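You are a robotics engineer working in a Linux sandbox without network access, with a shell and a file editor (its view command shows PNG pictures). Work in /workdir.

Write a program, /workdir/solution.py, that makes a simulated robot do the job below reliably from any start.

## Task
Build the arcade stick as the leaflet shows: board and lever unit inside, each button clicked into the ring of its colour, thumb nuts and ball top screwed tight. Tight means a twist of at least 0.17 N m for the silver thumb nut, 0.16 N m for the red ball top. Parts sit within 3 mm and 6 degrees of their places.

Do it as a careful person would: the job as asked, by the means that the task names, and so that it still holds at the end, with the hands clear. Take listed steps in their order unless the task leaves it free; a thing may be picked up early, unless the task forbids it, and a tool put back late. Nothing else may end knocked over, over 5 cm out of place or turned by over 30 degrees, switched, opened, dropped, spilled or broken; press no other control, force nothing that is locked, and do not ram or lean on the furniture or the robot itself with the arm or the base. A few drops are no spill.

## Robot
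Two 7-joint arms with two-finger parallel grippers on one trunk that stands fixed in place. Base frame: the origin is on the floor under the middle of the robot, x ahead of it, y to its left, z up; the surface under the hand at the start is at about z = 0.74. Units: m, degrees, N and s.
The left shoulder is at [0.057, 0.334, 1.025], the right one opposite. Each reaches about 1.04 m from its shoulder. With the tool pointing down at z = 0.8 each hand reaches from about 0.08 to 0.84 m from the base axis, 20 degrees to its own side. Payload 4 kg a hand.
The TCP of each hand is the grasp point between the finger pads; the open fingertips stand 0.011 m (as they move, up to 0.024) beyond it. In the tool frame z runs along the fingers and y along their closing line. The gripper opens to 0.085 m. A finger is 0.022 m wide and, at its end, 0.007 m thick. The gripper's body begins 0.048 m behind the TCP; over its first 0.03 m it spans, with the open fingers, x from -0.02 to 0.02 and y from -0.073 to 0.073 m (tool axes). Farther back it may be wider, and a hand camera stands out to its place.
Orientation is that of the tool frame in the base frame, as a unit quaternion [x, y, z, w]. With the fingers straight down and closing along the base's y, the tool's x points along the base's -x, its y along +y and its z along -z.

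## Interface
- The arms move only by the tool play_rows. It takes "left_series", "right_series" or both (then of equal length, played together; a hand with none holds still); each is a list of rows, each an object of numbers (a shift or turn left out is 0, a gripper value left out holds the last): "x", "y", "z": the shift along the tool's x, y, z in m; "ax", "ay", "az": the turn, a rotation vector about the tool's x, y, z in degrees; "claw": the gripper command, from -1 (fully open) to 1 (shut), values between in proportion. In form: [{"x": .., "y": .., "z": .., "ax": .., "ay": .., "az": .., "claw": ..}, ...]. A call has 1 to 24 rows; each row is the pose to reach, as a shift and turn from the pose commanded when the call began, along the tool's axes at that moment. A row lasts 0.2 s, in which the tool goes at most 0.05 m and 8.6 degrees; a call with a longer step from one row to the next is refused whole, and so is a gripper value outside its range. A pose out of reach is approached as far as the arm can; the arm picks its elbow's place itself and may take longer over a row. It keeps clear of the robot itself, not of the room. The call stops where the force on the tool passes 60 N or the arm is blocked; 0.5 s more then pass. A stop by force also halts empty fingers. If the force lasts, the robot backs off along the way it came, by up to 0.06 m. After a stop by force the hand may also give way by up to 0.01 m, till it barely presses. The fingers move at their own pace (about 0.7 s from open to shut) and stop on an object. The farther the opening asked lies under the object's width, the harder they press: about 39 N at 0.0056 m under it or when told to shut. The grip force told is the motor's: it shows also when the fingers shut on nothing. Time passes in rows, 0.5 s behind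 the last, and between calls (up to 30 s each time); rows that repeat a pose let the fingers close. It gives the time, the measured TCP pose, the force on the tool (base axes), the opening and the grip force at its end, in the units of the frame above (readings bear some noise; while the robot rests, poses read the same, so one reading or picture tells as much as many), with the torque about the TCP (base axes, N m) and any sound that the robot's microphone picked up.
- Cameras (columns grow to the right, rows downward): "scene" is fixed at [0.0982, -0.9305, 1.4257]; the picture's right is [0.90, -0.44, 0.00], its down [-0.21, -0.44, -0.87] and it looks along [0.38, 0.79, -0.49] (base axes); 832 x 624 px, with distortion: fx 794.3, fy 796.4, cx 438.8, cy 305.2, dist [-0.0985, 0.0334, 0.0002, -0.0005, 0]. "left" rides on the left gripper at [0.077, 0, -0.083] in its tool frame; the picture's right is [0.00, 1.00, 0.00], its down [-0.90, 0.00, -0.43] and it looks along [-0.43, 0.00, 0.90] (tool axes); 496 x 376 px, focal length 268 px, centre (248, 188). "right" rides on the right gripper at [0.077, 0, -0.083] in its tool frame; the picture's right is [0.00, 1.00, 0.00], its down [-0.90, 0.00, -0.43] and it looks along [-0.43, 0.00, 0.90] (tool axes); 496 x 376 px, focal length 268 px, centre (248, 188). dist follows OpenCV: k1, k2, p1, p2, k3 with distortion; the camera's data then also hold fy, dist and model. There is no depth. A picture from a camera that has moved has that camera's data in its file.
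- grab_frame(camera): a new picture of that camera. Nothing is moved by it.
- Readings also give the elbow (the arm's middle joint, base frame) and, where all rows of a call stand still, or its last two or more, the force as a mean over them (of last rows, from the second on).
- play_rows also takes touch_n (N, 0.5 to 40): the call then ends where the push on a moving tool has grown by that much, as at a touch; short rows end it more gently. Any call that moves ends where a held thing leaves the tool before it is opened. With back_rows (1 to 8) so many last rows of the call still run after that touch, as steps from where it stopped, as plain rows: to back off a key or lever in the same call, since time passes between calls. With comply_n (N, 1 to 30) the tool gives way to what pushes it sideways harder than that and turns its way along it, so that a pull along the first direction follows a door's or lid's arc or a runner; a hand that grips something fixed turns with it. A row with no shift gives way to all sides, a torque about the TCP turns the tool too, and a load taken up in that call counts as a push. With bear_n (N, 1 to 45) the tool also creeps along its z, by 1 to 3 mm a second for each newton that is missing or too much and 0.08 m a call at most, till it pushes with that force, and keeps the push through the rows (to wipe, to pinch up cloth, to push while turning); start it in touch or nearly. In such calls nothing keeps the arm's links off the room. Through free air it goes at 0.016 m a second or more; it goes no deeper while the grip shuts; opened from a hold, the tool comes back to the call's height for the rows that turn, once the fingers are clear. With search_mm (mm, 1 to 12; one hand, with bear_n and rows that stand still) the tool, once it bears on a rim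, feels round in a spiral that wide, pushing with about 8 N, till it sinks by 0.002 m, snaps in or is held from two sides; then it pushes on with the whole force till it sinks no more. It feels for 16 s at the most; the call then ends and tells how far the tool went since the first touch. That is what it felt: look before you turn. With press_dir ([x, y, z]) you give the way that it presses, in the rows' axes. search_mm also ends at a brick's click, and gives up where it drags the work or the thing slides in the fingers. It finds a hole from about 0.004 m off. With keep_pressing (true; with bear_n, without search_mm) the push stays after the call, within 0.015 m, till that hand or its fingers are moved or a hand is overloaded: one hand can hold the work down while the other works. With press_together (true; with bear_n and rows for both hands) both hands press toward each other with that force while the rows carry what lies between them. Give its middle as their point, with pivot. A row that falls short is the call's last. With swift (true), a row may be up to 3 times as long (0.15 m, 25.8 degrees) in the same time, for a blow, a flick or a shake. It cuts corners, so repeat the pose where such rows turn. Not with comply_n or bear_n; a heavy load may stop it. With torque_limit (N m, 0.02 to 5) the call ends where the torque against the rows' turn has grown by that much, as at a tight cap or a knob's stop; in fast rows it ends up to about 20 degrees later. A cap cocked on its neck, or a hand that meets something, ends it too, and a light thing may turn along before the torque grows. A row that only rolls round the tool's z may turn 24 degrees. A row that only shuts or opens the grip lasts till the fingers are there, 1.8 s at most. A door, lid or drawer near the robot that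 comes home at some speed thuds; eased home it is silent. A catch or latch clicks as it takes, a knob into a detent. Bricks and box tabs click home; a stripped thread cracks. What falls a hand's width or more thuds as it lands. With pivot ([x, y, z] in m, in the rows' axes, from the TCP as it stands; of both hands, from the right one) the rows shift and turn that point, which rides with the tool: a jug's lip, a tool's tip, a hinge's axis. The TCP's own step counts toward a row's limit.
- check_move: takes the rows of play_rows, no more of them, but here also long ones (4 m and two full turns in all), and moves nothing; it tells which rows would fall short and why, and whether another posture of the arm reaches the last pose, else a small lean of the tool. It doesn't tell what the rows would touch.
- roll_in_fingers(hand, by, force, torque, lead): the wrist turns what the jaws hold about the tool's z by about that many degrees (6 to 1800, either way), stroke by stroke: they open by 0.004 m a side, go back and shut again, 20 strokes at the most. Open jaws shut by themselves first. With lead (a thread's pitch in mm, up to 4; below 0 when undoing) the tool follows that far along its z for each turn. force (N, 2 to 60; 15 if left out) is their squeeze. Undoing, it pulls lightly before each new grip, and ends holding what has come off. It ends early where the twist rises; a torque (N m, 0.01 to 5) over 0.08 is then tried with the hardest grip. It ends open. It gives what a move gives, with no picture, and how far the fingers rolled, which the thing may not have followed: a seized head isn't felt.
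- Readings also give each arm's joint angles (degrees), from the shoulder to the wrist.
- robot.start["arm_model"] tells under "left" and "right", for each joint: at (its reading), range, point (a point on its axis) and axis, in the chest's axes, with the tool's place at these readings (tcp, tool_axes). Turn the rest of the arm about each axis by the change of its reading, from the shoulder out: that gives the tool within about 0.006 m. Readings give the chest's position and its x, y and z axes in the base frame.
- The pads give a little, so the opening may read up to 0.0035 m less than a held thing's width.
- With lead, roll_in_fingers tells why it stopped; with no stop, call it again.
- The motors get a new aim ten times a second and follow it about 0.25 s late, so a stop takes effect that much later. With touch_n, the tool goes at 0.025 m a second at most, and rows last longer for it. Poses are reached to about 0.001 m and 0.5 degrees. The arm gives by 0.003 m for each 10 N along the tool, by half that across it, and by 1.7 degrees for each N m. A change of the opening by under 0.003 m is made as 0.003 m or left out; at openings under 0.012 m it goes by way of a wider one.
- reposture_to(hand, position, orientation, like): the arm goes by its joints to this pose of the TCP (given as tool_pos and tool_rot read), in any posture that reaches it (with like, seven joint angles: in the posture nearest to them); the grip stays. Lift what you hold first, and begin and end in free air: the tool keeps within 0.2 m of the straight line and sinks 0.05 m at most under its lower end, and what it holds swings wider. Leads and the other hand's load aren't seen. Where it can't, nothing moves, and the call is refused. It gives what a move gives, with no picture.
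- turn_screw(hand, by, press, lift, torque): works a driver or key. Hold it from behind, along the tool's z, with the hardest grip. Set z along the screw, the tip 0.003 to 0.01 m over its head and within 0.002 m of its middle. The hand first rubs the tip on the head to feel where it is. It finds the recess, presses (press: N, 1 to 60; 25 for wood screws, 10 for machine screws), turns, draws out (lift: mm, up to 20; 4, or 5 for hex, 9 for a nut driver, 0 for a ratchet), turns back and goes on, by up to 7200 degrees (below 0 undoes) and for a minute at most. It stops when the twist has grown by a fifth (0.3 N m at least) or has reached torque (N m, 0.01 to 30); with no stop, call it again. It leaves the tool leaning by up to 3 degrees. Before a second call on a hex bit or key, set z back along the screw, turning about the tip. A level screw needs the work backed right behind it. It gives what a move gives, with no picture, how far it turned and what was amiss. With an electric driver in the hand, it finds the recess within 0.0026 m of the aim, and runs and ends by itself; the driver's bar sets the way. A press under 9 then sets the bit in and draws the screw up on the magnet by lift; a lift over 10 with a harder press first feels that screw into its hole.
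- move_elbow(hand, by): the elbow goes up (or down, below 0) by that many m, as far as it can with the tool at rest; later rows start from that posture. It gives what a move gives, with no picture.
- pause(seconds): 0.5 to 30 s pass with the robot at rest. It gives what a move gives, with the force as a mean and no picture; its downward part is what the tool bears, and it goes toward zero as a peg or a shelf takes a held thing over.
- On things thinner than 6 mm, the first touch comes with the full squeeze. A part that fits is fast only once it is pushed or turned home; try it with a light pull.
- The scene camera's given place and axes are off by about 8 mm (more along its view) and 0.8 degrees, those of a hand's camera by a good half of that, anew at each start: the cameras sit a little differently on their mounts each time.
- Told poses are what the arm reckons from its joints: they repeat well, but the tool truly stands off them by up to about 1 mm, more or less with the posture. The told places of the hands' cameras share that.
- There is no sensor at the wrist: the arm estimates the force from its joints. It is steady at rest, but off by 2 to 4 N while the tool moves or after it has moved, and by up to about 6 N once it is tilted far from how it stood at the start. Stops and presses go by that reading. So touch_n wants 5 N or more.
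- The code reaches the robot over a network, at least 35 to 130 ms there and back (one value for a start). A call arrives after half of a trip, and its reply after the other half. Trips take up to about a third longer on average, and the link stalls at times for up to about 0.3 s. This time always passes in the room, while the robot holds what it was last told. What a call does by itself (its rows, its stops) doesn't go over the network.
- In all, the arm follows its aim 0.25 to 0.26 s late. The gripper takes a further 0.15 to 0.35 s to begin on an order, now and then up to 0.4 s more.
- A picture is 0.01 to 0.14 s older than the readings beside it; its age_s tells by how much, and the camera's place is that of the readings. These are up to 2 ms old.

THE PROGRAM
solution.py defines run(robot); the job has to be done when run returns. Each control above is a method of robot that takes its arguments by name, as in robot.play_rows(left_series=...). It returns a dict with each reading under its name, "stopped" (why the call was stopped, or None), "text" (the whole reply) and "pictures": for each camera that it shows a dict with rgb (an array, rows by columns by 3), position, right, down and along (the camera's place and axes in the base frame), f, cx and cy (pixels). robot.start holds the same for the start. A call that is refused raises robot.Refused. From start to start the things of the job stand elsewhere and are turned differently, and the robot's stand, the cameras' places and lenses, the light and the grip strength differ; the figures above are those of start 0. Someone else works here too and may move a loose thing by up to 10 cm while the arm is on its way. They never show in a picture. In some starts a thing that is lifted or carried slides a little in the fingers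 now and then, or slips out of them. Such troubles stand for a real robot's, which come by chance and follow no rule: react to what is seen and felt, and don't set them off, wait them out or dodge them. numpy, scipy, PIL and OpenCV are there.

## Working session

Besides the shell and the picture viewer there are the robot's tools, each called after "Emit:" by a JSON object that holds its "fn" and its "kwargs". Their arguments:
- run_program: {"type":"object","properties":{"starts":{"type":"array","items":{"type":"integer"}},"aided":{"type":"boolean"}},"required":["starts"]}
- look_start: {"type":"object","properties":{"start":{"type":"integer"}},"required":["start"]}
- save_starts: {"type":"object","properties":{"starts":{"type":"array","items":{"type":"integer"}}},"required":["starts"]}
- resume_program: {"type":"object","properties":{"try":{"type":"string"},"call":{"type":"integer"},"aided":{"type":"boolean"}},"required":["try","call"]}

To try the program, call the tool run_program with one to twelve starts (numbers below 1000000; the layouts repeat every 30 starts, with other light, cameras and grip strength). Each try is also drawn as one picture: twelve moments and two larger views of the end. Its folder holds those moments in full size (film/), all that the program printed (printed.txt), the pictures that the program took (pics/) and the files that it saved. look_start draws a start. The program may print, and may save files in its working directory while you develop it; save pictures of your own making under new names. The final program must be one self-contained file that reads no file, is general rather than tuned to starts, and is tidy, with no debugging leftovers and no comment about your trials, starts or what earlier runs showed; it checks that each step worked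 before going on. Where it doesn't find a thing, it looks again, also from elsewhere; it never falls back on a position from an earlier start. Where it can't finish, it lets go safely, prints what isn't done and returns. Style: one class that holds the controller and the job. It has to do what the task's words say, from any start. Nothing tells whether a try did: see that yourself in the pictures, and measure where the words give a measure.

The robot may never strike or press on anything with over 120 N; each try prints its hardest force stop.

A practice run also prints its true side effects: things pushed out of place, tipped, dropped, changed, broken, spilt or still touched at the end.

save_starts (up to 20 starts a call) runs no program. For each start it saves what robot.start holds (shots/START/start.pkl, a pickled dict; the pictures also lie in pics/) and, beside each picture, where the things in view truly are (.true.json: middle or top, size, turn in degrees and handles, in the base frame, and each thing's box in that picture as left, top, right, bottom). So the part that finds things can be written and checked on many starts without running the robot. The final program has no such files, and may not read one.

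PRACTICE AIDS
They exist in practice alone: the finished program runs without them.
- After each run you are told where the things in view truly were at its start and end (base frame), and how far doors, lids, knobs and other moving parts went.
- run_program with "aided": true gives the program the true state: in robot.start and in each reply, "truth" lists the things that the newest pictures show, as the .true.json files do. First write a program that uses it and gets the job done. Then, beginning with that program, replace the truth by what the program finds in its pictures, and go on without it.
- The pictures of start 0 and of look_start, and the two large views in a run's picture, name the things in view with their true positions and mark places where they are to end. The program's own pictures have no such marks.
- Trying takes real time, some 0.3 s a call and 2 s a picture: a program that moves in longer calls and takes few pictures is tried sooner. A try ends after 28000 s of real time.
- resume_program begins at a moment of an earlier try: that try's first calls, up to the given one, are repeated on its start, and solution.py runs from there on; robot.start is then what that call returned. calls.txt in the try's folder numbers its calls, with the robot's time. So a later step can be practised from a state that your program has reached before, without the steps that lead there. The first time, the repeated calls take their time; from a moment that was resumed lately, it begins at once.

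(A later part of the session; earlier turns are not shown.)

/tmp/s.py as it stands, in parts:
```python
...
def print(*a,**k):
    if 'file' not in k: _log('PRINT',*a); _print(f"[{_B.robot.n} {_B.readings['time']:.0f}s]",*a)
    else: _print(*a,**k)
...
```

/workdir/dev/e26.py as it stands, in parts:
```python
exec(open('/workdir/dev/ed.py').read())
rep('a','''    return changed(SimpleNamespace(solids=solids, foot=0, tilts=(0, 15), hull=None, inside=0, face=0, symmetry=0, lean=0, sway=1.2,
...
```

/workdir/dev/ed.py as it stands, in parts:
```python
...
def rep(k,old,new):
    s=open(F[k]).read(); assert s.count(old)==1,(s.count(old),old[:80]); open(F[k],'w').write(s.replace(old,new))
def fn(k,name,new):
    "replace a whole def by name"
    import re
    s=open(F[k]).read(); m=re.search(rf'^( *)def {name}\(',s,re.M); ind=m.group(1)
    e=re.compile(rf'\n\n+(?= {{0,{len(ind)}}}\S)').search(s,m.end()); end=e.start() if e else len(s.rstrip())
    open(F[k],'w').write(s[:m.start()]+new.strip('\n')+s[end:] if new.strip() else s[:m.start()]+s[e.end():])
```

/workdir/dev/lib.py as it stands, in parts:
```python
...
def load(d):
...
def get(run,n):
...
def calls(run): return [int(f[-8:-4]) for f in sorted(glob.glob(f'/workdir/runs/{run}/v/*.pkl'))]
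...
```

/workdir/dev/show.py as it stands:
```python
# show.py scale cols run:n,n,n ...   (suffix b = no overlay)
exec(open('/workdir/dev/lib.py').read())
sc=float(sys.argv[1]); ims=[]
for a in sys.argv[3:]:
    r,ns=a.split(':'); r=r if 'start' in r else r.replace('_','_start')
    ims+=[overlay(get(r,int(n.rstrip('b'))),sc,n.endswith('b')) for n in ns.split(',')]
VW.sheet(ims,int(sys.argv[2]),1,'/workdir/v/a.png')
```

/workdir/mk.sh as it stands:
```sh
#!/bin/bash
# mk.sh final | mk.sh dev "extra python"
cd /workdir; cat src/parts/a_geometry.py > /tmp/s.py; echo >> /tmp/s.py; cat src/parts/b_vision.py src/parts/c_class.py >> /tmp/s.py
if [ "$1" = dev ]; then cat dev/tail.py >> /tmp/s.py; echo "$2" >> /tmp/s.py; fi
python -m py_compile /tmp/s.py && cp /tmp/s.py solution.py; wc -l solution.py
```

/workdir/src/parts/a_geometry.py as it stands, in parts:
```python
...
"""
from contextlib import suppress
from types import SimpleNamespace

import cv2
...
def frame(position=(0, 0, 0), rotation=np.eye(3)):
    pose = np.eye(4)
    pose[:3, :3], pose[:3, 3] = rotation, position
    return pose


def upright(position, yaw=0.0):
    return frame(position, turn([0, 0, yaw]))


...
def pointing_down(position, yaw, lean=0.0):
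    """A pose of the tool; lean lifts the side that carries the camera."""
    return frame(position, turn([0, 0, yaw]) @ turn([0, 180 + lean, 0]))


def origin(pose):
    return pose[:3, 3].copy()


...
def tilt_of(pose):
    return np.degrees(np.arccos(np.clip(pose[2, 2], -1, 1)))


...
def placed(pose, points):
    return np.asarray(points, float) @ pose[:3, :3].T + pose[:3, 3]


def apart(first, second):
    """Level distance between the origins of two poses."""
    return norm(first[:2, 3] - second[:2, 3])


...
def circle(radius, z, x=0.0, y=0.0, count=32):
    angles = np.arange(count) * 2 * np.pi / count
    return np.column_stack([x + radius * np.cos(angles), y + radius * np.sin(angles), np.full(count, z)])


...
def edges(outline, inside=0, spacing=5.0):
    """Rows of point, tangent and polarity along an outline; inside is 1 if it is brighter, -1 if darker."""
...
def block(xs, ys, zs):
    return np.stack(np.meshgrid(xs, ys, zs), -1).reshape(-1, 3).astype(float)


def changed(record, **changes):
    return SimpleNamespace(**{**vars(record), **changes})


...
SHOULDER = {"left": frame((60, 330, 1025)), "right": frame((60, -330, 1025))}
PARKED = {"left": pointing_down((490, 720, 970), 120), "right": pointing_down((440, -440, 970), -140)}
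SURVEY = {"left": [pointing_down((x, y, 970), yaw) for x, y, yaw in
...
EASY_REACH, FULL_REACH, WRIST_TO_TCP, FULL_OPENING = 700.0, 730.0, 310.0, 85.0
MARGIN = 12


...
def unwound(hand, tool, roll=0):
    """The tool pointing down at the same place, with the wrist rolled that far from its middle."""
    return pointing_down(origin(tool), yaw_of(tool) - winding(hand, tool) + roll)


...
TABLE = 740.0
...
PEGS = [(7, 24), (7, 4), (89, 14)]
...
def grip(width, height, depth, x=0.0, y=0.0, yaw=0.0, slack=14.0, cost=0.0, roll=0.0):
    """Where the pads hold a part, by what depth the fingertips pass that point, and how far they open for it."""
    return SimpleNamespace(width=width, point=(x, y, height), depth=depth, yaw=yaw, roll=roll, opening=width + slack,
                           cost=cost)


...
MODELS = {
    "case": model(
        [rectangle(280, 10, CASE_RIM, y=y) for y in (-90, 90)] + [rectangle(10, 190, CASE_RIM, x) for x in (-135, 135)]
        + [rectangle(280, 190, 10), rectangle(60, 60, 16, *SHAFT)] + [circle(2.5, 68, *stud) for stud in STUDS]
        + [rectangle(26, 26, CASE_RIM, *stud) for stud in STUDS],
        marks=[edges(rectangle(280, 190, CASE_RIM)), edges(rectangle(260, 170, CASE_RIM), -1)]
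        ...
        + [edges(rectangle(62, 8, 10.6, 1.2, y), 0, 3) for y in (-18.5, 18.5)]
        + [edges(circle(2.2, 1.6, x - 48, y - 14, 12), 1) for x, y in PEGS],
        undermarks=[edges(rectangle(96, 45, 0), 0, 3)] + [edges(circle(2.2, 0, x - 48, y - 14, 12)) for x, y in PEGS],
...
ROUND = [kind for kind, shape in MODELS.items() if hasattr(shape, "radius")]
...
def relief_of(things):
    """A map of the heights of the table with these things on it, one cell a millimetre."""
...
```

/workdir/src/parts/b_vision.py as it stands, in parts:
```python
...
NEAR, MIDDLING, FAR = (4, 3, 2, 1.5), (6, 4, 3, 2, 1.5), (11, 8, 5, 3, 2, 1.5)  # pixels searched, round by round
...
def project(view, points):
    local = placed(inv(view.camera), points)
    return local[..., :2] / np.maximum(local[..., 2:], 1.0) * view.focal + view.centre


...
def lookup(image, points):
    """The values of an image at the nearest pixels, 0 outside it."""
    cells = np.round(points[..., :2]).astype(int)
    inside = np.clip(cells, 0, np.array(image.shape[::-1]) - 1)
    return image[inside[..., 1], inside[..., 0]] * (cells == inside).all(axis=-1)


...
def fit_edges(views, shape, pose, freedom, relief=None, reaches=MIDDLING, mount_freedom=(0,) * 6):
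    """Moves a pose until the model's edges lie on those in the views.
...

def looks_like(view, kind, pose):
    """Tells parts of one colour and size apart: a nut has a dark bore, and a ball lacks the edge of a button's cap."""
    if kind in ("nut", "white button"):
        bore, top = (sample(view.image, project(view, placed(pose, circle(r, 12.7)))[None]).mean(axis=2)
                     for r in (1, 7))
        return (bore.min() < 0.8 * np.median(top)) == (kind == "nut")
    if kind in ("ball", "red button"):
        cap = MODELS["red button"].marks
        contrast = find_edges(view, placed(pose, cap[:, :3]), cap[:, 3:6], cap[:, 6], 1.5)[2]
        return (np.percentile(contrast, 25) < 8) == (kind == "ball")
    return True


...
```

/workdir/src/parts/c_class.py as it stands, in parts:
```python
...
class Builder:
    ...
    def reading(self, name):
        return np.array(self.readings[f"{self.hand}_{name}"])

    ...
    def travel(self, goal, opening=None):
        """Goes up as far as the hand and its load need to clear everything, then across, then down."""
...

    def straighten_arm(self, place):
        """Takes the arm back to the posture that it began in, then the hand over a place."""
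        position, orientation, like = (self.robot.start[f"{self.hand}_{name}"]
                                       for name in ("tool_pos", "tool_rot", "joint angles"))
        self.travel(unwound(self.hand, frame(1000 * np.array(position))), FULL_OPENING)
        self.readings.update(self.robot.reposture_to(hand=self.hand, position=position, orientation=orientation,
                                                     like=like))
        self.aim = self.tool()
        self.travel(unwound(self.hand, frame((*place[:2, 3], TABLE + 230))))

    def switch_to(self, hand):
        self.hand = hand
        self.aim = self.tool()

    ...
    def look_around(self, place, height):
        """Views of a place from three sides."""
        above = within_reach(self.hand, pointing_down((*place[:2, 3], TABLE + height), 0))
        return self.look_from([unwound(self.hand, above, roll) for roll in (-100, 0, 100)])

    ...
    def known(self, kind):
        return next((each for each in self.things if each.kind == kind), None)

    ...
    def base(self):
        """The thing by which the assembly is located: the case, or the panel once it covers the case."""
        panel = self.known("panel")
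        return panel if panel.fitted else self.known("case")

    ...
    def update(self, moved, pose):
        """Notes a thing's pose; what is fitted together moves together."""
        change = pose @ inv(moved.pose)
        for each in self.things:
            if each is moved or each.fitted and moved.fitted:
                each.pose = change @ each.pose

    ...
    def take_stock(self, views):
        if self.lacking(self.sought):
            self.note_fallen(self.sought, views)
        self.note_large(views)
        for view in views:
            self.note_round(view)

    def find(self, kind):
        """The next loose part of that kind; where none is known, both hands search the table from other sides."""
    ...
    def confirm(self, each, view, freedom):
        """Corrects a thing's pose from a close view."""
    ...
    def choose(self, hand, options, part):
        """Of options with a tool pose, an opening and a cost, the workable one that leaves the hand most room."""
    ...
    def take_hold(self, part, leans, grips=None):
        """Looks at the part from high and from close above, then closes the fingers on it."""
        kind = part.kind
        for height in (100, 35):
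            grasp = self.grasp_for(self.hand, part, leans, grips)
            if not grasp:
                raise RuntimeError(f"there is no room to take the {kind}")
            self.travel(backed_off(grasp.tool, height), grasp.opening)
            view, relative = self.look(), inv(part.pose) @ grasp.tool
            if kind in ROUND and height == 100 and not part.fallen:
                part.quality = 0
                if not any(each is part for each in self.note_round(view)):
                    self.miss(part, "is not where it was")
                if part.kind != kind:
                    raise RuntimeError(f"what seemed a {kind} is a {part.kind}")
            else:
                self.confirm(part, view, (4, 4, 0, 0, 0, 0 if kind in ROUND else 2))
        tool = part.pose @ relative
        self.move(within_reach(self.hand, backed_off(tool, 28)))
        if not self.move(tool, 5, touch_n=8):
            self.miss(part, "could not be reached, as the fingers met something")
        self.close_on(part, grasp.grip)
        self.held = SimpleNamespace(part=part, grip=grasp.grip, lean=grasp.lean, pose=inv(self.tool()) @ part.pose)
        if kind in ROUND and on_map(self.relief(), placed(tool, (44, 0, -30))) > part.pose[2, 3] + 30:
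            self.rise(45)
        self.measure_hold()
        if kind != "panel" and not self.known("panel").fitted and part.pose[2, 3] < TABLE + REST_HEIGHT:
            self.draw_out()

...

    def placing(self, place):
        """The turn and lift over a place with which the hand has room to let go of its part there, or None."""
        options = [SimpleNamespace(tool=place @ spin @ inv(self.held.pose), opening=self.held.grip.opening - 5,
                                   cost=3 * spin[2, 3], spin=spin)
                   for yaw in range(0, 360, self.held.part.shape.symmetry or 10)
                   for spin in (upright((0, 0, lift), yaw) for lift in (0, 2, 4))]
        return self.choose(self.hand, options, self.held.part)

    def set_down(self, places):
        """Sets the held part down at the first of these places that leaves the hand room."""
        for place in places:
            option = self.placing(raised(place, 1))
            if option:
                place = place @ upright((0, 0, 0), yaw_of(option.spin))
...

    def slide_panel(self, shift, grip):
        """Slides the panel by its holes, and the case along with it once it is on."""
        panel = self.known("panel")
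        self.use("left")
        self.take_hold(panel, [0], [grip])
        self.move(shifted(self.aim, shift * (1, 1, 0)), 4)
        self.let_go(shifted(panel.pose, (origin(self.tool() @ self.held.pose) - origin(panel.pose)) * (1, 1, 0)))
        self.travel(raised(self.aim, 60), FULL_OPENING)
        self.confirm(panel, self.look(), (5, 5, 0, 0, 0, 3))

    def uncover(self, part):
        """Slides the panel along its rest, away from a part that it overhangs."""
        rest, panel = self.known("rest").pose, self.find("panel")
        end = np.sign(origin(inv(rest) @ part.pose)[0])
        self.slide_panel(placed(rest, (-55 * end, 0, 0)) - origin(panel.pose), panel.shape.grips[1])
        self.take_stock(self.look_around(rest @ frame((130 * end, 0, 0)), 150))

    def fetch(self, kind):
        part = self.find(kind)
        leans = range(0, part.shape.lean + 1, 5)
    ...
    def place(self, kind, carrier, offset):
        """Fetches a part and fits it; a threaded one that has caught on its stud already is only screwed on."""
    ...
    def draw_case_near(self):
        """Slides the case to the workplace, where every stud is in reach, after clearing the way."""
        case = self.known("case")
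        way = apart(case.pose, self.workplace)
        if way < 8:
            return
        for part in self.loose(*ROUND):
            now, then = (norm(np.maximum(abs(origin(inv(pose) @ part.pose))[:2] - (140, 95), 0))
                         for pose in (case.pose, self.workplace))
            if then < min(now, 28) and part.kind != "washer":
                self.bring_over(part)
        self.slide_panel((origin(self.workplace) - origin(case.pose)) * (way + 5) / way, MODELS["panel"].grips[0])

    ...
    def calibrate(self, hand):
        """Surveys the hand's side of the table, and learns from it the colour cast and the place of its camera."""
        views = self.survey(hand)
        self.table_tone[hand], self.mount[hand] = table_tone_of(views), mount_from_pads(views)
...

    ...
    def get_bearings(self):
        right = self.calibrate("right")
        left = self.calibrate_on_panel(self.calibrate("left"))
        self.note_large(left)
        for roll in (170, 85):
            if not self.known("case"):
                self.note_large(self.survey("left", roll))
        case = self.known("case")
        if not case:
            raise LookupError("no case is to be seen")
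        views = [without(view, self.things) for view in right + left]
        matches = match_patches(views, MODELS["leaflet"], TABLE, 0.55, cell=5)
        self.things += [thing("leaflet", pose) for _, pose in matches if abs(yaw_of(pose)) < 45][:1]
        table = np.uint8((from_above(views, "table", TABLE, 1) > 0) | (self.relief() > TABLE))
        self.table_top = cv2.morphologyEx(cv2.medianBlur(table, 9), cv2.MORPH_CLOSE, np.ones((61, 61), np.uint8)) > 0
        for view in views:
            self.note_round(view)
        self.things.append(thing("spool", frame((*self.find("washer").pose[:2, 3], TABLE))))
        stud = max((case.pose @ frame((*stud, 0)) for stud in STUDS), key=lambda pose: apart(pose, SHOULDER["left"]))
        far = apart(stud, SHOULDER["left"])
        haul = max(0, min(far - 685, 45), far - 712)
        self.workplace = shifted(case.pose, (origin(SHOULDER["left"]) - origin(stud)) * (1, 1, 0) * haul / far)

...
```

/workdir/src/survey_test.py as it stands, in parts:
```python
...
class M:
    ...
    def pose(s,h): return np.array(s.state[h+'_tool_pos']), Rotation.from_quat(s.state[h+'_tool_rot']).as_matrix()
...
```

View /workdir/v/a.png

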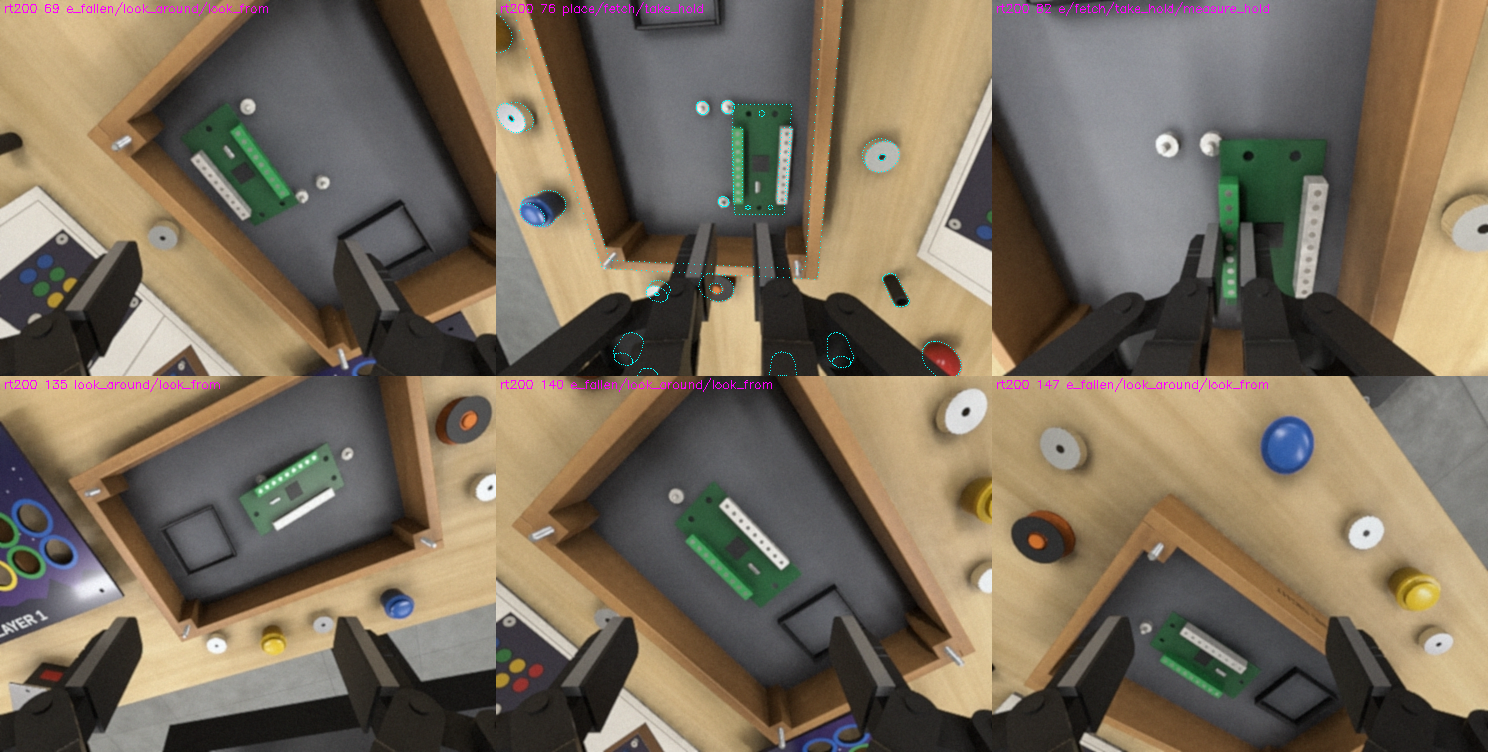

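```bash
cd /workdir && W=190 ./lg 021_33 30 40; cat runs/021_start33/printed.txt | head -5 | cut -c1-200; W=200 ./lg 034_194 488 497;  W=200 ./lg 034_194 510 562 'take|PRINT' | grep -v stock | grep -E 'move [2-9]|PRINT|fing'; W=200 ./lg 034_183 320 370 | tail -22
```

```text
30 64s FIT uncover/take/confirm d [-0.17 0.29 0.] r [0. 0. -0.02] at [693.68 474.21 762.] yaw -110.96 n 561 sup 0.86
31 65s l uncover/take/move 1 [684.1 487.2 805.2] y69 l0 e [0.2 0.7 -0.1] F [0.7 -2.2 2.] Tz 0.05 w32.5 g0 J107
32 67s l uncover/take/move 6 [683.1 486.5 776.9] y69 l0 e [-0.8 -0. -0.4] F [0.7 -1.8 0.8] Tz -0.05 w32.5 g0 J107
33 68s l uncover/take/fing 1 [684.2 487.2 777.4] y69 l0 e [0.3 0.7 0.1] F [1. -2. 1.4] Tz 0.02 w8.7 g41 J107
34 68s FIT uncover/take/held d [0.06 0.34 -0.17] r [-0.06 0.13 0.03] at [8.75 -13.15 15.26] yaw 179.89 n 395 sup 0.82
34 68s PRINT Trying again: there is no room to place the panel.
35 70s l set_down/travel/rise/move 2 [684.4 486.8 811.2] y69 l0 e [0.5 0.3 -0.2] F [0.6 -2.5 -2.8] Tz -0.08 w8.7 g41 J108
36 71s l set_down/travel 3 [684.4 487.2 802.] y69 l0 e [-0.1 0.1 -0.2] F [-0.2 -1.5 -1.1] Tz -0.07 w8.7 g41 J108
37 73s l set_down/move 7 [684.8 487.3 777.3] y69 l0 e [0.3 0.2 -0.6] F [1.2 -2.6 -0.8] Tz -0.02 w8.7 g41 J107
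38 75s l set_down/let_go/fing 1 [684.9 487.1 778.1] y69 l0 e [0.4 0. 0.2] F [1.9 -2.7 1.3] Tz 0.02 w27.3 g0 J107
39 76s l set_down/let_go/rise/move 2 [684.8 487.2 818.1] y69 l0 e [0.3 0.1 0.2] F [2.2 -2.1 1.1] Tz -0.07 w27.3 g0 J108
40 77s l look_around/look_from/travel/rise/move 5 [684.6 486.5 939.5] y69 l0 e [0.1 -0.6 -0.5] F [2.8 -1.4 0.] Tz 0.07 w27.3 g0 J112
[34 68s] Trying again: there is no room to place the panel.
[55 104s] Trying again: there is no room to place the panel.
[76 139s] Trying again: there is no room to place the panel.
[97 174s] Trying again: there is no room to place the panel.
[118 210s] Trying again: there is no room to place the panel.
488 936s l click_in 8 [613.8 65.3 830.9] y117 l0 e [0.2 -0.7 -4.1] F [-11.2 6.2 34.2] Tz -0.1 w0.0 g26 J38 heard: snap
489 938s l click_in/move 1 [613.9 66.3 831.8] y117 l1 e [0.2 0.1 -23.2] F [-0.4 0.6 0.4] Tz -0.19 w0.0 g28 J37
489 938s STEP 12 blue button panel (109, 16, -15.0) real 1360
490 939s l take/travel/rise/move 2 [613.4 66.5 878.8] y117 l1 e [-0.5 0.2 0.2] F [-0.1 0.3 -0.8] Tz -0.15 w0.0 g28 J37
491 943s l take/travel 14 [442.2 -353.7 880.] y120 l15 e [1. 0.1 1.4] F [2.4 1.8 -3.4] Tz -0.15 w47.2 g0 J-1
493 945s l take/travel 5 [442.5 -353.2 814.5] y120 l15 e [1.3 0.1 0.9] F [1.8 2.7 -2.] Tz -0.09 w47.2 g0 J-1
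494 945s FIT take/confirm d [0.15 -0.17 0.] at [443.57 -357.3 740.] yaw -0.00 n 76 sup 0.92
495 946s l take/move 1 [442.7 -354. 809.2] y120 l15 e [1.3 -0.5 2.6] F [3. 2.4 1.4] Tz -0.07 w47.2 g0 J-1
496 947s l take/move 6 [442.8 -357.5 805.8] y120 l17 e [1.4 -4. 27.2] F [0.6 -0.8 -0.2] Tz -0.2 w47.2 g0 J-0 STOP stopped in row 4 (left hand): the force on the tool changed by as much as was asked (h
496 947s PRINT Trying again: the blue button could not be reached, as the fingers met something.
497 949s l look_around/look_from/travel/rise/move 5 [441.5 -356. 936.] y120 l16 e [-0.8 0.6 -4.] F [0.6 -0.7 -5.4] Tz -0.11 w47.2 g0 J-1
517 990s l take/move 6 [441.6 -356.3 801.] y120 l16 e [0.4 -3.2 22.4] F [1.5 0.3 -2.2] Tz -0.1 w47.2 g0 J-1 STOP stopped in row 5 (left hand): the force on the tool changed by as much as was asked (ha
517 990s PRINT Trying again: the blue button could not be reached, as the fingers met something.
538 1033s l take/move 6 [441.9 -355.8 798.4] y120 l16 e [0.5 -2.8 19.8] F [0. 0.4 -1.9] Tz -0.09 w47.2 g0 J-1 STOP stopped in row 5 (left hand): the force on the tool changed by as much as was asked (
538 1033s PRINT Trying again: the blue button could not be reached, as the fingers met something.
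559 1076s l take/move 6 [441.3 -353.1 777.4] y120 l15 e [-0.1 0.1 -1.2] F [-0.2 0.7 -1.4] Tz -0.12 w47.2 g0 J-2
560 1078s l take/close_on/fing 1 [441.3 -353.2 778.2] y120 l15 e [-0.1 0. -0.4] F [-0.1 0.8 -1.1] Tz -0.13 w32.7 g36 J-2
352 697s l ease/move 2 [580. 299.3 835.2] y-48 l0 e [-0.4 0.2 5.2] F [-0.6 0.8 0.4] Tz -0.06 w24.8 g46 J-95 STOP stopped in row 2 (left hand): the force on the tool changed by as much as was asked; th
353 698s l insert/pull_clear/move 3 [580.7 299.6 846.9] y-48 l0 e [0.7 0.3 0.2] F [-0.1 0.9 -1.8] Tz -0.02 w24.8 g47 J-96
354 699s l insert/travel/rise/move 2 [580.1 299.5 878.7] y-48 l0 e [0.1 0.2 0.2] F [0.4 0.4 -1.2] Tz -0.13 w24.8 g47 J-98
355 701s l insert/travel 3 [581.9 299. 878.2] y-49 l0 e [0.7 -0.1 -0.3] F [-0.2 1.5 -0.6] Tz -0.1 w24.8 g47 J-97
356 701s FIT insert/check_hold/measure_hold d [-0.05 -0.18 0.] at [-1.06 -0. 27.9] yaw -79.86 n 55 sup 0.95
356 701s FIT insert/confirm d [0.06 -0.31 0.] r [0. 0. -0.07] at [641.13 165. 792.19] yaw -98.52 n 39 sup 1.00
357 702s l ease/move 1 [581.9 300.2 851.2] y-49 l0 e [0.4 0.5 -0.3] F [-0.2 0.7 0.5] Tz 0.02 w24.8 g47 J-96
358 703s l ease/move 5 [582.2 300.1 835.4] y-49 l0 e [0.7 0.4 -0.1] F [-0.2 2.1 0.7] Tz 0.04 w24.8 g46 J-95
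359 708s l ease 21 [581.7 300. 835.2] y-49 l0 e [0.2 0.3 1.2] F [-0.3 1. 3.] Tz 0.0 w24.8 g47 J-95
360 710s l ease/move 2 [581.5 300.2 835.2] y-49 l0 e [0. 0.5 5.2] F [-0.1 0.7 0.1] Tz 0.01 w24.8 g47 J-95 STOP stopped in row 2 (left hand): the force on the tool changed by as much as was asked; the 
361 711s l insert/pull_clear/move 3 [581.5 299.7 846.6] y-49 l0 e [0. -0.5 -0.1] F [0.2 2. -2.] Tz -0.05 w24.8 g47 J-96
362 712s l insert/travel/rise/move 2 [581.3 299.7 878.3] y-49 l0 e [-0.2 -0.5 -0.2] F [0.6 0.9 -1.4] Tz 0.1 w24.8 g47 J-97
363 713s l insert/travel 3 [582.1 299. 878.2] y-49 l0 e [0.6 0.1 -0.3] F [0.6 1.4 -1.2] Tz 0.16 w24.8 g47 J-98
364 713s FIT insert/check_hold/measure_hold d [0.05 -0.01 0.] at [-0.99 0.08 27.9] yaw -79.86 n 55 sup 1.00
364 713s FIT insert/confirm d [-0.26 0.06 0.03] r [0. 0. 0.05] at [640.86 165.05 792.22] yaw -98.46 n 55 sup 0.76
365 714s l ease/move 1 [581.4 298.3 851.6] y-48 l0 e [0.3 0.2 0.1] F [0.1 0.1 -0.2] Tz 0.12 w24.8 g47 J-96
366 716s l ease/move 5 [581.1 297.6 835.2] y-48 l0 e [-0. -0.5 -0.3] F [0.2 1.4 0.8] Tz 0.24 w24.8 g47 J-96
367 720s l ease 21 [581.6 297.7 835.2] y-48 l0 e [0.5 -0.4 1.2] F [-0.3 1. 3.2] Tz 0.15 w24.8 g47 J-95
368 722s l ease/move 2 [581.4 297.5 835.2] y-48 l0 e [0.3 -0.6 5.2] F [-0.6 1.3 0.8] Tz 0.16 w24.8 g47 J-95 STOP stopped in row 2 (left hand): the force on the tool changed by as much as was asked; th
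369 723s l insert/pull_clear/move 3 [581.6 298.1 846.] y-48 l0 e [0.2 0.6 -0.7] F [0.8 1.2 -2.4] Tz 0.08 w24.8 g47 J-96
369 723s PRINT Trying again: the panel does not take the nut.
370 727s l put_back/set_down/travel 13 [651.6 -76. 807.2] y-80 l0 e [-1.1 0.2 -0.7] F [0.2 0.2 0.3] Tz -0.04 w24.8 g47 J-125
```

```bash
cd /workdir && W=160 ./lg 034_183 150 400 'FIT.*(confirm|hold)|ease/move [23] |STEP' | sed 's/STOP.*/STOP/' | head -70; python dev/show.py 1 3 034_183:330,364,392
```

```text
153 236s FIT draw_case_near/slide_panel/confirm d [-0.26 -0.06 0.] r [0. 0. -0.15] at [641.55 164.93 791.82] yaw -99.00 n 811 sup 0.95
153 236s STEP 3 nut panel (-123, 78, 5.4) real 299
157 240s FIT take/confirm d [0.31 0.02 0.] at [490.18 231.02 740.] yaw -0.00 n 84 sup 0.99
161 244s FIT take/measure_hold d [-0.22 0.18 0.] at [-0.26 0.14 27.8] yaw 79.86 n 56 sup 1.00
164 249s FIT insert/check_hold/measure_hold d [0.75 0.24 0.] at [0.5 0.38 27.8] yaw 79.86 n 56 sup 1.00
164 249s FIT insert/confirm d [-0.23 0.08 0.13] r [0. 0. -0.03] at [641.32 165. 791.95] yaw -99.04 n 254 sup 0.93
168 257s l ease/move 2 [738.1 273.6 829.9] y91 l0 e [0.1 -0.7 0.2] F [2.5 -2. 1.4] Tz 0.03 w24.8 g46 J75
211 383s STEP 4 nut panel (123, 78, 5.4) real 600
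215 388s FIT take/confirm d [0.29 -0.22 0.] at [510.28 289.52 740.] yaw -0.00 n 84 sup 0.95
219 392s FIT take/measure_hold d [0.85 0.46 0.] at [1.01 -0.04 27.6] yaw 170.13 n 50 sup 0.98
222 397s FIT insert/check_hold/measure_hold d [-0.11 -0.19 0.] at [0.9 -0.23 27.6] yaw 170.13 n 51 sup 0.94
222 397s FIT insert/confirm d [0.13 -0.1 0.13] r [0. 0. 0.17] at [641.45 164.91 792.08] yaw -98.87 n 222 sup 0.97
226 407s l ease/move 2 [699.1 31.1 829.5] y151 l0 e [0.4 -0.6 -0.1] F [0.5 0.2 0.3] Tz 0.04 w23.1 g47 J15
267 529s STEP 5 nut panel (123, -78, 5.4) real 813
271 534s FIT take/confirm d [-0.09 0.13 0.] at [426.14 -14.02 740.] yaw -0.00 n 84 sup 0.93
275 538s FIT take/measure_hold d [-0.28 0.94 0.] at [0.8 -0.05 27.8] yaw -139.65 n 54 sup 1.00
278 542s FIT insert/check_hold/measure_hold d [-0.56 -0.32 0.] at [0.24 -0.37 27.8] yaw -139.65 n 53 sup 0.98
278 542s FIT insert/confirm d [-0.4 0.12 0.07] r [0. 0. -0.05] at [641.06 165.03 792.16] yaw -98.92 n 342 sup 0.98
282 551s l ease/move 2 [545. 54.1 829.4] y-129 l0 e [0.2 -1.1 -0.5] F [1.1 -0.2 1.9] Tz 0.11 w24.5 g47 J-61 STOP
321 650s STEP 6 nut panel (-123, -78, 5.4) real 1005
325 655s FIT take/confirm d [-0.25 -0.24 0.] at [652.87 -77.19 740.] yaw -0.00 n 84 sup 0.96
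329 659s FIT take/measure_hold d [-0.85 0.36 0.] at [-0.8 -0.03 27.9] yaw -79.86 n 55 sup 1.00
332 664s FIT insert/check_hold/measure_hold d [-0.46 0.01 0.] at [-1.26 -0.02 27.9] yaw -79.86 n 55 sup 0.98
332 664s FIT insert/confirm d [-0.04 -0.01 -0.01] r [0. 0. 0.03] at [641.02 165.02 792.15] yaw -98.88 n 48 sup 0.69
336 673s l ease/move 2 [581.3 299.4 835.2] y-49 l0 e [-1. 0. 5.2] F [0. 0.9 0.8] Tz -0.07 w24.8 g46 J-94 STOP
340 676s FIT insert/check_hold/measure_hold d [0.15 0.38 0.] at [-0.88 0.36 27.9] yaw -79.86 n 54 sup 0.98
340 676s FIT insert/confirm d [-0.36 0.31 0.05] r [0. 0. 0.5] at [640.66 165.33 792.2] yaw -98.38 n 72 sup 0.65
344 685s l ease/move 2 [581.7 298.8 835.1] y-48 l0 e [0.2 -0.2 5.1] F [-0.3 0.9 0.8] Tz -0.06 w24.8 g47 J-95 STOP
348 688s FIT insert/check_hold/measure_hold d [-0.12 0.02 0.] at [-1.08 0.19 27.9] yaw -79.86 n 56 sup 0.98
348 688s FIT insert/confirm d [0.4 -0.03 -0.01] r [0. 0. -0.06] at [641.06 165.3 792.19] yaw -98.44 n 39 sup 0.97
352 697s l ease/move 2 [580. 299.3 835.2] y-48 l0 e [-0.4 0.2 5.2] F [-0.6 0.8 0.4] Tz -0.06 w24.8 g46 J-95 STOP
356 701s FIT insert/check_hold/measure_hold d [-0.05 -0.18 0.] at [-1.06 -0. 27.9] yaw -79.86 n 55 sup 0.95
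356 701s FIT insert/confirm d [0.06 -0.31 0.] r [0. 0. -0.07] at [641.13 165. 792.19] yaw -98.52 n 39 sup 1.00
360 710s l ease/move 2 [581.5 300.2 835.2] y-49 l0 e [0. 0.5 5.2] F [-0.1 0.7 0.1] Tz 0.01 w24.8 g47 J-95 STOP
364 713s FIT insert/check_hold/measure_hold d [0.05 -0.01 0.] at [-0.99 0.08 27.9] yaw -79.86 n 55 sup 1.00
364 713s FIT insert/confirm d [-0.26 0.06 0.03] r [0. 0. 0.05] at [640.86 165.05 792.22] yaw -98.46 n 55 sup 0.76
368 722s l ease/move 2 [581.4 297.5 835.2] y-48 l0 e [0.3 -0.6 5.2] F [-0.6 1.3 0.8] Tz 0.16 w24.8 g47 J-95 STOP
385 757s FIT take/confirm d [0.02 -0.25 0.] at [651.97 -76.76 740.] yaw -0.00 n 84 sup 0.98
389 762s FIT take/measure_hold d [0.21 -0.41 0.] at [0.08 -0.03 28.2] yaw -120.00 n 54 sup 0.98
392 767s FIT insert/check_hold/measure_hold d [-0.16 -0.17 0.] at [-0.08 -0.2 28.2] yaw -120.00 n 55 sup 1.00
392 767s FIT insert/confirm d [0.06 -0.07 -0.25] at [640.94 165.07 791.97] yaw -99.03 n 109 sup 1.00
396 776s l ease/move 2 [583.8 297.7 829.6] y-89 l0 e [0.4 -1.2 -0.5] F [2.5 -0.9 0.8] Tz -0.11 w24.8 g47 J-60 STOP
```

View /workdir/v/a.png

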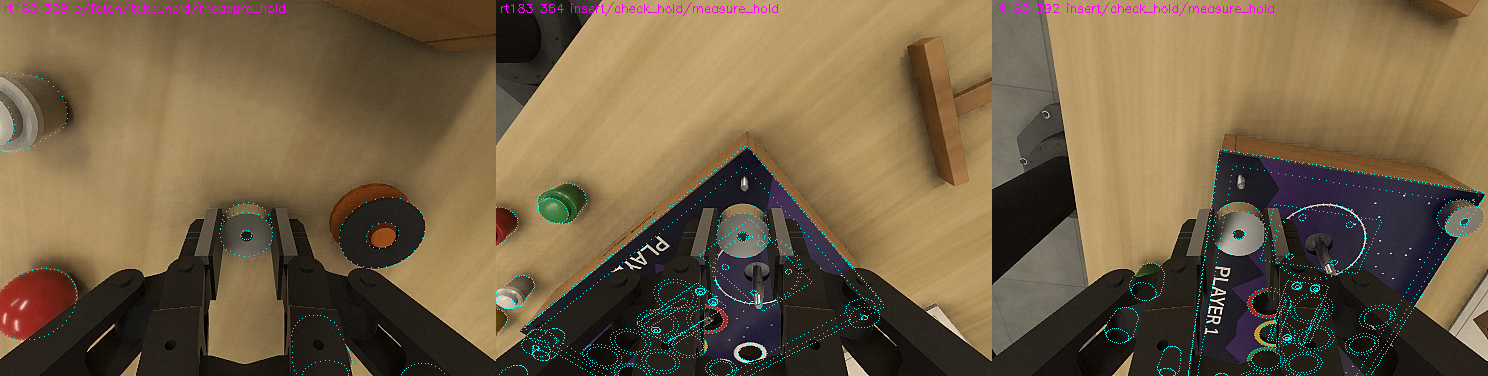

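```bash
cd /workdir && cat > dev/t31.py <<'EOF'
import glob,re,sys,collections,numpy as np
R=collections.defaultdict(list)
for f in sorted(sum((glob.glob(f'/workdir/runs/{r}_start*/log.txt') for r in sys.argv[1:]),[])):
    kind=None; att=[]
    for l in list(open(f))+[' STEP 99 end']:
        if ' STEP ' in l:
            if att: R[kind].append((att,f.split('/')[-2]))
            kind=l.split('STEP')[1].split()[1]; att=[]
            if kind in('red','green','blue','yellow'): kind='button'
        m=re.search(r'insert/confirm.* n (\d+) sup ([\d.]+)',l)
        if m: att.append((int(m[1]),float(m[2])))
for k,v in R.items():
    n=np.array([a[0][0] for a,_ in v]); c=np.array([len(a) for a,_ in v]); s=np.array([min(x[1] for x in a) for a,_ in v])
    print(k,len(v),'attempts',dict(collections.Counter(c.tolist())),'min sup',np.sort(s)[:4],'min n',np.sort(n)[:4])
    if k=='nut':
        for lo,hi in((0,60),(60,100),(100,200),(200,999)): m=(n>=lo)&(n<hi); print('   ',lo,hi,m.sum(),(c[m]>1).sum())
EOF
python dev/t31.py 025 033 034; python - <<'EOF'
import cv2,numpy as np,glob
ims=[cv2.resize(cv2.imread(f'/workdir/shots/{s}/pics/000_scene.png'),None,fx=.6,fy=.6,interpolation=cv2.INTER_AREA) for s in (1000,1003,1007,1014,1021,1028)]
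cv2.imwrite('/workdir/v/a.png',np.vstack([np.hstack(ims[:3]),np.hstack(ims[3:])]))
EOF
```

```text
board 24 attempts {1: 23, 6: 1} min sup [0.78 0.81 0.81 0.83] min n [ 94 112 128 142]
lever 24 attempts {1: 21, 3: 3} min sup [0.71 0.72 0.78 0.79] min n [41 73 75 75]
nut 89 attempts {1: 81, 2: 5, 6: 1, 3: 2} min sup [0.65 0.75 0.78 0.79] min n [21 38 48 50]
    0 60 5 2
    60 100 3 0
    100 200 10 3
    200 999 71 3
white 44 attempts {1: 42, 3: 2} min sup [0.76 0.77 0.81 0.82] min n [229 277 290 295]
button 173 attempts {1: 170, 3: 3} min sup [0.72 0.74 0.76 0.77] min n [136 172 186 191]
cover 22 attempts {2: 5, 1: 15, 3: 2} min sup [0.79 0.79 0.79 0.82] min n [205 253 275 283]
washer 21 attempts {1: 19, 3: 1, 2: 1} min sup [0.77 0.77 0.78 0.78] min n [215 225 255 274]
ball 21 attempts {1: 21} min sup [0.73 0.78 0.78 0.78] min n [209 224 301 310]
```

View /workdir/v/a.png

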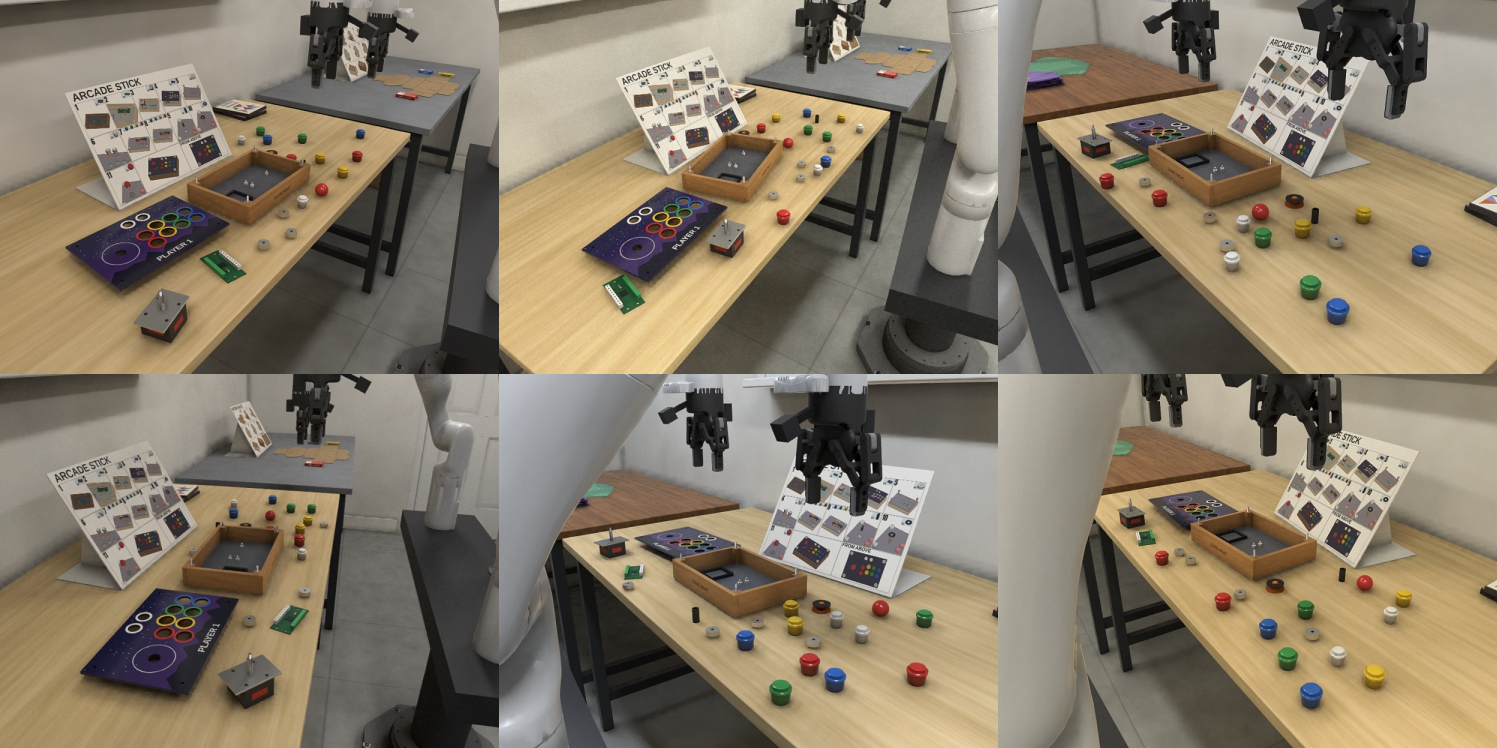

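```bash
cd /workdir && cat dev/ed.py && cat > dev/e27.py <<'EOF'
exec(open('/workdir/dev/ed.py').read())
rep('c','''        return next((each for each in self.things if each.kind == kind), None)''',
'''        return max((each for each in self.things if each.kind == kind), key=lambda each: each.fitted, default=None)''')
fn('c','straighten_arm','''    def straighten_arm(self, place):
        """Gives the arm its plain posture, straight ahead with the elbow up, then takes the hand over a place."""
        ahead = pointing_down(placed(SHOULDER[self.hand], (440, 0, 25)), 180)
        self.travel(ahead, FULL_OPENING)
        self.readings.update(self.robot.reposture_to(hand=self.hand, position=(origin(ahead) / 1000).tolist(),
                                                     orientation=[1, 0, 0, 0], like=PLAIN_POSTURE))
        self.aim = self.tool()
        self.travel(unwound(self.hand, frame((*place[:2, 3], TABLE + 230))))
''')
rep('a','''MARGIN = 12
''','''PLAIN_POSTURE = [0, 20, 0, 85, 0, 75, 0]
MARGIN = 12
''')
rep('a','pointing_down((440, -440, 970), -140)','pointing_down((400, -640, 970), 180)')
rep('c','''        right = self.calibrate("right")
''','''        for hand in ("right", "left"):
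            self.switch_to(hand)
            if self.reading("joint angles")[1] < 0:  # a shoulder that is bent over backward soon meets its limit
                self.straighten_arm(self.aim)
        right = self.calibrate("right")
''')
rep('a','''        + [edges(circle(2.2, 1.6, x - 48, y - 14, 12), 1) for x, y in PEGS],''','''        + [edges(circle(2.2, 1.6, x - 48, y - 14, 12)) for x, y in PEGS],''')
rep('b','''def looks_like(''','''def right_way_round(view, pose):
    """The board's pose, turned by half if the view shows its white strip on the other side."""
    strip = block(range(-28, 30, 2), (16.5, 20.5), [10.6])
    return max((pose @ upright((0, 0, 0), yaw) for yaw in (0, 180)), key=lambda pose: np.percentile(
        lookup(view.image.min(axis=2), project(view, placed(pose, strip))), 70))


def looks_like(''')
rep('c','''                self.confirm(part, view, (4, 4, 0, 0, 0, 0 if kind in ROUND else 2))
''','''                self.confirm(part, view, (4, 4, 0, 0, 0, 0 if kind in ROUND else 2))
            if kind == "board" and height == 100:
                part.pose = right_way_round(view, part.pose)
''')
rep('c','''    def slide_panel(self, shift, grip):''','''    def slide_panel(self, shift, grips):''')
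rep('c','''self.take_hold(panel, [0], [grip])''','''self.take_hold(panel, [0], grips)''')
rep('c','''(way + 5) / way, MODELS["panel"].grips[0])''','''(way + 5) / way, MODELS["panel"].grips[:1])''')
fn('c','uncover','''    def uncover(self, part):
        """Slides the panel away from a part that it overhangs, by two holes that stay between the bars of its rest."""
        rest, panel = self.known("rest").pose, self.find("panel")
        end = np.sign(origin(inv(rest) @ part.pose)[0])
        deep, shallow = panel.shape.grips
        holes = changed(deep, depth=6, point=(31, 0.5, 2.5) if end > 0 else deep.point)
        self.slide_panel(placed(rest, (-55 * end, 0, 0)) - origin(panel.pose), [holes, shallow])
        self.take_stock(self.look_around(rest @ frame((130 * end, 0, 0)), 150))
''')
fn('c','placing','''    def placing(self, place):
        """The turn and lift over a place with which the hand has room to let go of its part there, or None.

        The camera is best on the side of the assembly's middle, where it sees most of it.
        """
        options = []
        for yaw, lift in product(range(0, 360, self.held.part.shape.symmetry or 10), (0, 2, 4)):
            spin = upright((0, 0, lift), yaw)
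            tool = place @ spin @ inv(self.held.pose)
            cost = 3 * lift + max(apart(tool @ frame((77, 0, 0)), self.base().pose) - 150, 0) / 20
            options.append(SimpleNamespace(tool=tool, opening=self.held.grip.opening - 5, cost=cost, spin=spin))
        return self.choose(self.hand, options, self.held.part)
''')
rep('a','''from contextlib import suppress
''','''from contextlib import suppress
from itertools import product
''')
EOF
python dev/e27.py && ./mk.sh dev "" && head -30 dev/t20.py && cat dev/t24.py
```

```text
F={k:f'/workdir/src/parts/{n}.py' for k,n in dict(a='a_geometry',b='b_vision',c='c_class').items()}
def rep(k,old,new):
    s=open(F[k]).read(); assert s.count(old)==1,(s.count(old),old[:80]); open(F[k],'w').write(s.replace(old,new))
def fn(k,name,new):
    "replace a whole def by name"
    import re
    s=open(F[k]).read(); m=re.search(rf'^( *)def {name}\(',s,re.M); ind=m.group(1)
    e=re.compile(rf'\n\n+(?= {{0,{len(ind)}}}\S)').search(s,m.end()); end=e.start() if e else len(s.rstrip())
    open(F[k],'w').write(s[:m.start()]+new.strip('\n')+s[end:] if new.strip() else s[:m.start()]+s[e.end():])
1436 solution.py
# seat looks after round steps
exec(open('/workdir/dev/lib.py').read())
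import os,re
R=[];ims={}
for run in [os.path.basename(d) for p in sys.argv[1:] for d in sorted(glob.glob(f'/workdir/runs/{p}*'))]:
    for n in calls(run):
        d=pickle.load(open(f'/workdir/runs/{run}/v/{n:04d}.pkl','rb'))
        if d['stack']: continue
        v=get(run,n); p=next(t for t in v.things if t.kind=='panel'); t=max((t for t in v.things if t.fitted and t.kind in ROUND and apart(t.pose,v.tool)<20),key=lambda t:t.pose[2,3])
        rel=relief_of([e for e in v.things if e is not t and not(t.kind in('cover','ball') and e.kind in('lever','cover'))])
        pf=fit_edges([v],p.shape,p.pose,(2,2,.3,0,0,.5),relief_of(v.things),FAR); seat=pf.pose@inv(p.pose)@t.pose
        f=fit_edges([v],t.shape,seat,(.5,.5,2,0,0,0),rel,MIDDLING); g=fit_edges([v],t.shape,raised(seat,-5),(.5,.5,2,0,0,0),None,MIDDLING)
        R.append((t.kind,f.support,f.seen,f.pose[2,3]-seat[2,3],apart(f.pose,seat),g.support,g.pose[2,3]-seat[2,3]+5,pf.support)); ims.setdefault(t.kind,[]).append((f.support,draw(v,[(t.shape,f.pose)],1.6)[200:370,310:480]))
for k in ims:
    print(k,len(ims[k]),*[f'{nm} {np.percentile([r[i+1] for r in R if r[0]==k],[0,50,100])}' for i,nm in enumerate('sup seen dz dxy wrong-sup wrong-dz panel'.split())])
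cv2.imwrite('v/a.png',np.vstack([np.hstack([i for s,i in sorted(ims[k],key=lambda x:x[0])[:7]]) for k in ims]))
# offline test of note_fallen's logic
import sys; sys.path.insert(0,'/workdir/dev')
from t21 import *
from multiprocessing import Pool
cv2.setNumThreads(1)
def top_of(c):
    f=glob.glob(f'/workdir/runs/027_start{c.run[9:]}/step2.pkl')
    f=f or [g for g in glob.glob('/workdir/runs/02[45]*/step0.pkl') if int(g.split('start')[1].split('/')[0])%30==int(c.run[9:])%30]
    if f:
        d=pickle.load(open(f[0],'rb'))[1]; r=relief_of([SimpleNamespace(**t,shape=MODELS[t['kind']]) for t in d['things']])>TABLE
        return cv2.morphologyEx(np.uint8(d['table_top']|r),cv2.MORPH_CLOSE,np.ones((61,61),np.uint8))>0
    t=np.zeros(MAP_SIZE[::-1],bool); t[300:1450,200:700]=1; return t
def one(c):
    shape=MODELS[c.kind]; out=f'{c.run[2]}_{c.run[-2:]} {c.n} {c.kind[:6]} t{c.tilt} z{c.c[2]-740:.0f}'; t0=time.time()
    mid=(0,0,np.vstack(shape.solids)[:,2].max()/2); vs=[get(c.run,n) for n in c.wide]
    things=[t for t in vs[0].things if t.kind!=c.kind or c.kind in ROUND]; relief=relief_of(things); others=[t for t in things if t.kind in ROUND or t.kind in("board","lever","leaflet") and not t.fitted]
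    vs=[confined(without(v,others),top_of(c)) for v in vs]
    spots=likely_spots(vs,shape,relief); ks=[k for k,p in enumerate(spots) if norm(p[:2,3]-c.c[:2])<20][:1]
    fits=sorted((fit_fallen(vs,shape,p,relief) for p in spots),key=evidence,reverse=True)
    k=next((k for k,f in enumerate(fits) if norm(placed(f.pose,mid)-c.c)<20),None)
    if k is None: return out+f' MISSED spot{ks} of {len(spots)}'
    g=fits[k]; f=fit_fallen([without(get(c.run,n),others) for n in c.close],shape,g.pose,relief); e=norm(placed(f.pose,mid)-c.c)
    ok=k<3 and evidence(g)>0 and f.seen>90 and f.support>.68 and e<2 and abs(tilt_of(f.pose)-c.tilt)<6
    return out+f' spot{ks} k{k} ev{evidence(g):.0f} | e{e:.1f} t{tilt_of(f.pose):.0f} n{f.seen} s{f.support:.2f} {time.time()-t0:.0f}s '+('ok' if ok else 'BAD')
if __name__=='__main__':
    cs=[c for c in cases() if len(sys.argv)<2 or any(k in c.kind for k in sys.argv[1:])]
    with Pool(2) as p: R=p.map(one,sorted(cs,key=lambda c:c.kind),1)
    print('\n'.join(r for r in R if not r.endswith('ok') or ' k0 ' not in r)); print(sum(r.endswith('ok') for r in R),'of',len(R)); open('/tmp/t24.txt','w').write('\n'.join(R))
```

```bash
cd /workdir && python - <<'EOF'
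exec(open('/workdir/dev/ed.py').read())
rep('c','''max(apart(tool @ frame((77, 0, 0)), self.base().pose) - 150, 0) / 20''','''np.clip(apart(tool @ frame((77, 0, 0)), self.base().pose), 140, 200) / 20''')
EOF
./mk.sh dev "" && cat > dev/t32.py <<'EOF'
exec(open('/workdir/dev/lib.py').read())
import os
R=[]
for run in [os.path.basename(d) for p in ('025','028','030','031','032','034') for d in sorted(glob.glob(f'/workdir/runs/{p}*'))]:
    first=True
    for n in calls(run):
        if n>140: break
        d=pickle.load(open(f'/workdir/runs/{run}/v/{n:04d}.pkl','rb'))
        if not d['stack'].endswith('take_hold'): continue
        v=get(run,n); b=next((t for t in v.things if t.kind=='board' and not t.fitted),None)
        if not b or apart(b.pose,v.tool)>60 or v.tool[2,3]-b.pose[2,3]<100: continue
        f=fit_edges([v],b.shape,b.pose,(4,4,0,0,0,2),relief_of([t for t in v.things if t is not b or not b.fallen]),FAR)
        strip = block(range(-28, 30, 2), (16.5, 20.5), [10.6])
        w=[np.percentile(lookup(v.image.min(axis=2), project(v, placed(f.pose@upright((0,0,0),y), strip))), 70) for y in (0,180)]
        R.append((w[0]/max(w[1],1),run,n,round(f.support,2),round(tilt_of(b.pose)),b.fallen))
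R.sort(); print(len(R))
for r in R[:14]: print(r)
print(sorted(r[3] for r in R)[:12])
EOF
python dev/t32.py; python dev/t24.py board
```

```text
1436 solution.py

10 of 10Traceback (most recent call last):
  File "/workdir/dev/t32.py", line 12, in <module>
    f=fit_edges([v],b.shape,b.pose,(4,4,0,0,0,2),relief_of([t for t in v.things if t is not b or not b.fallen]),FAR)
                                                                                                     ^^^^^^^^
AttributeError: 'types.SimpleNamespace' object has no attribute 'fallen'
```

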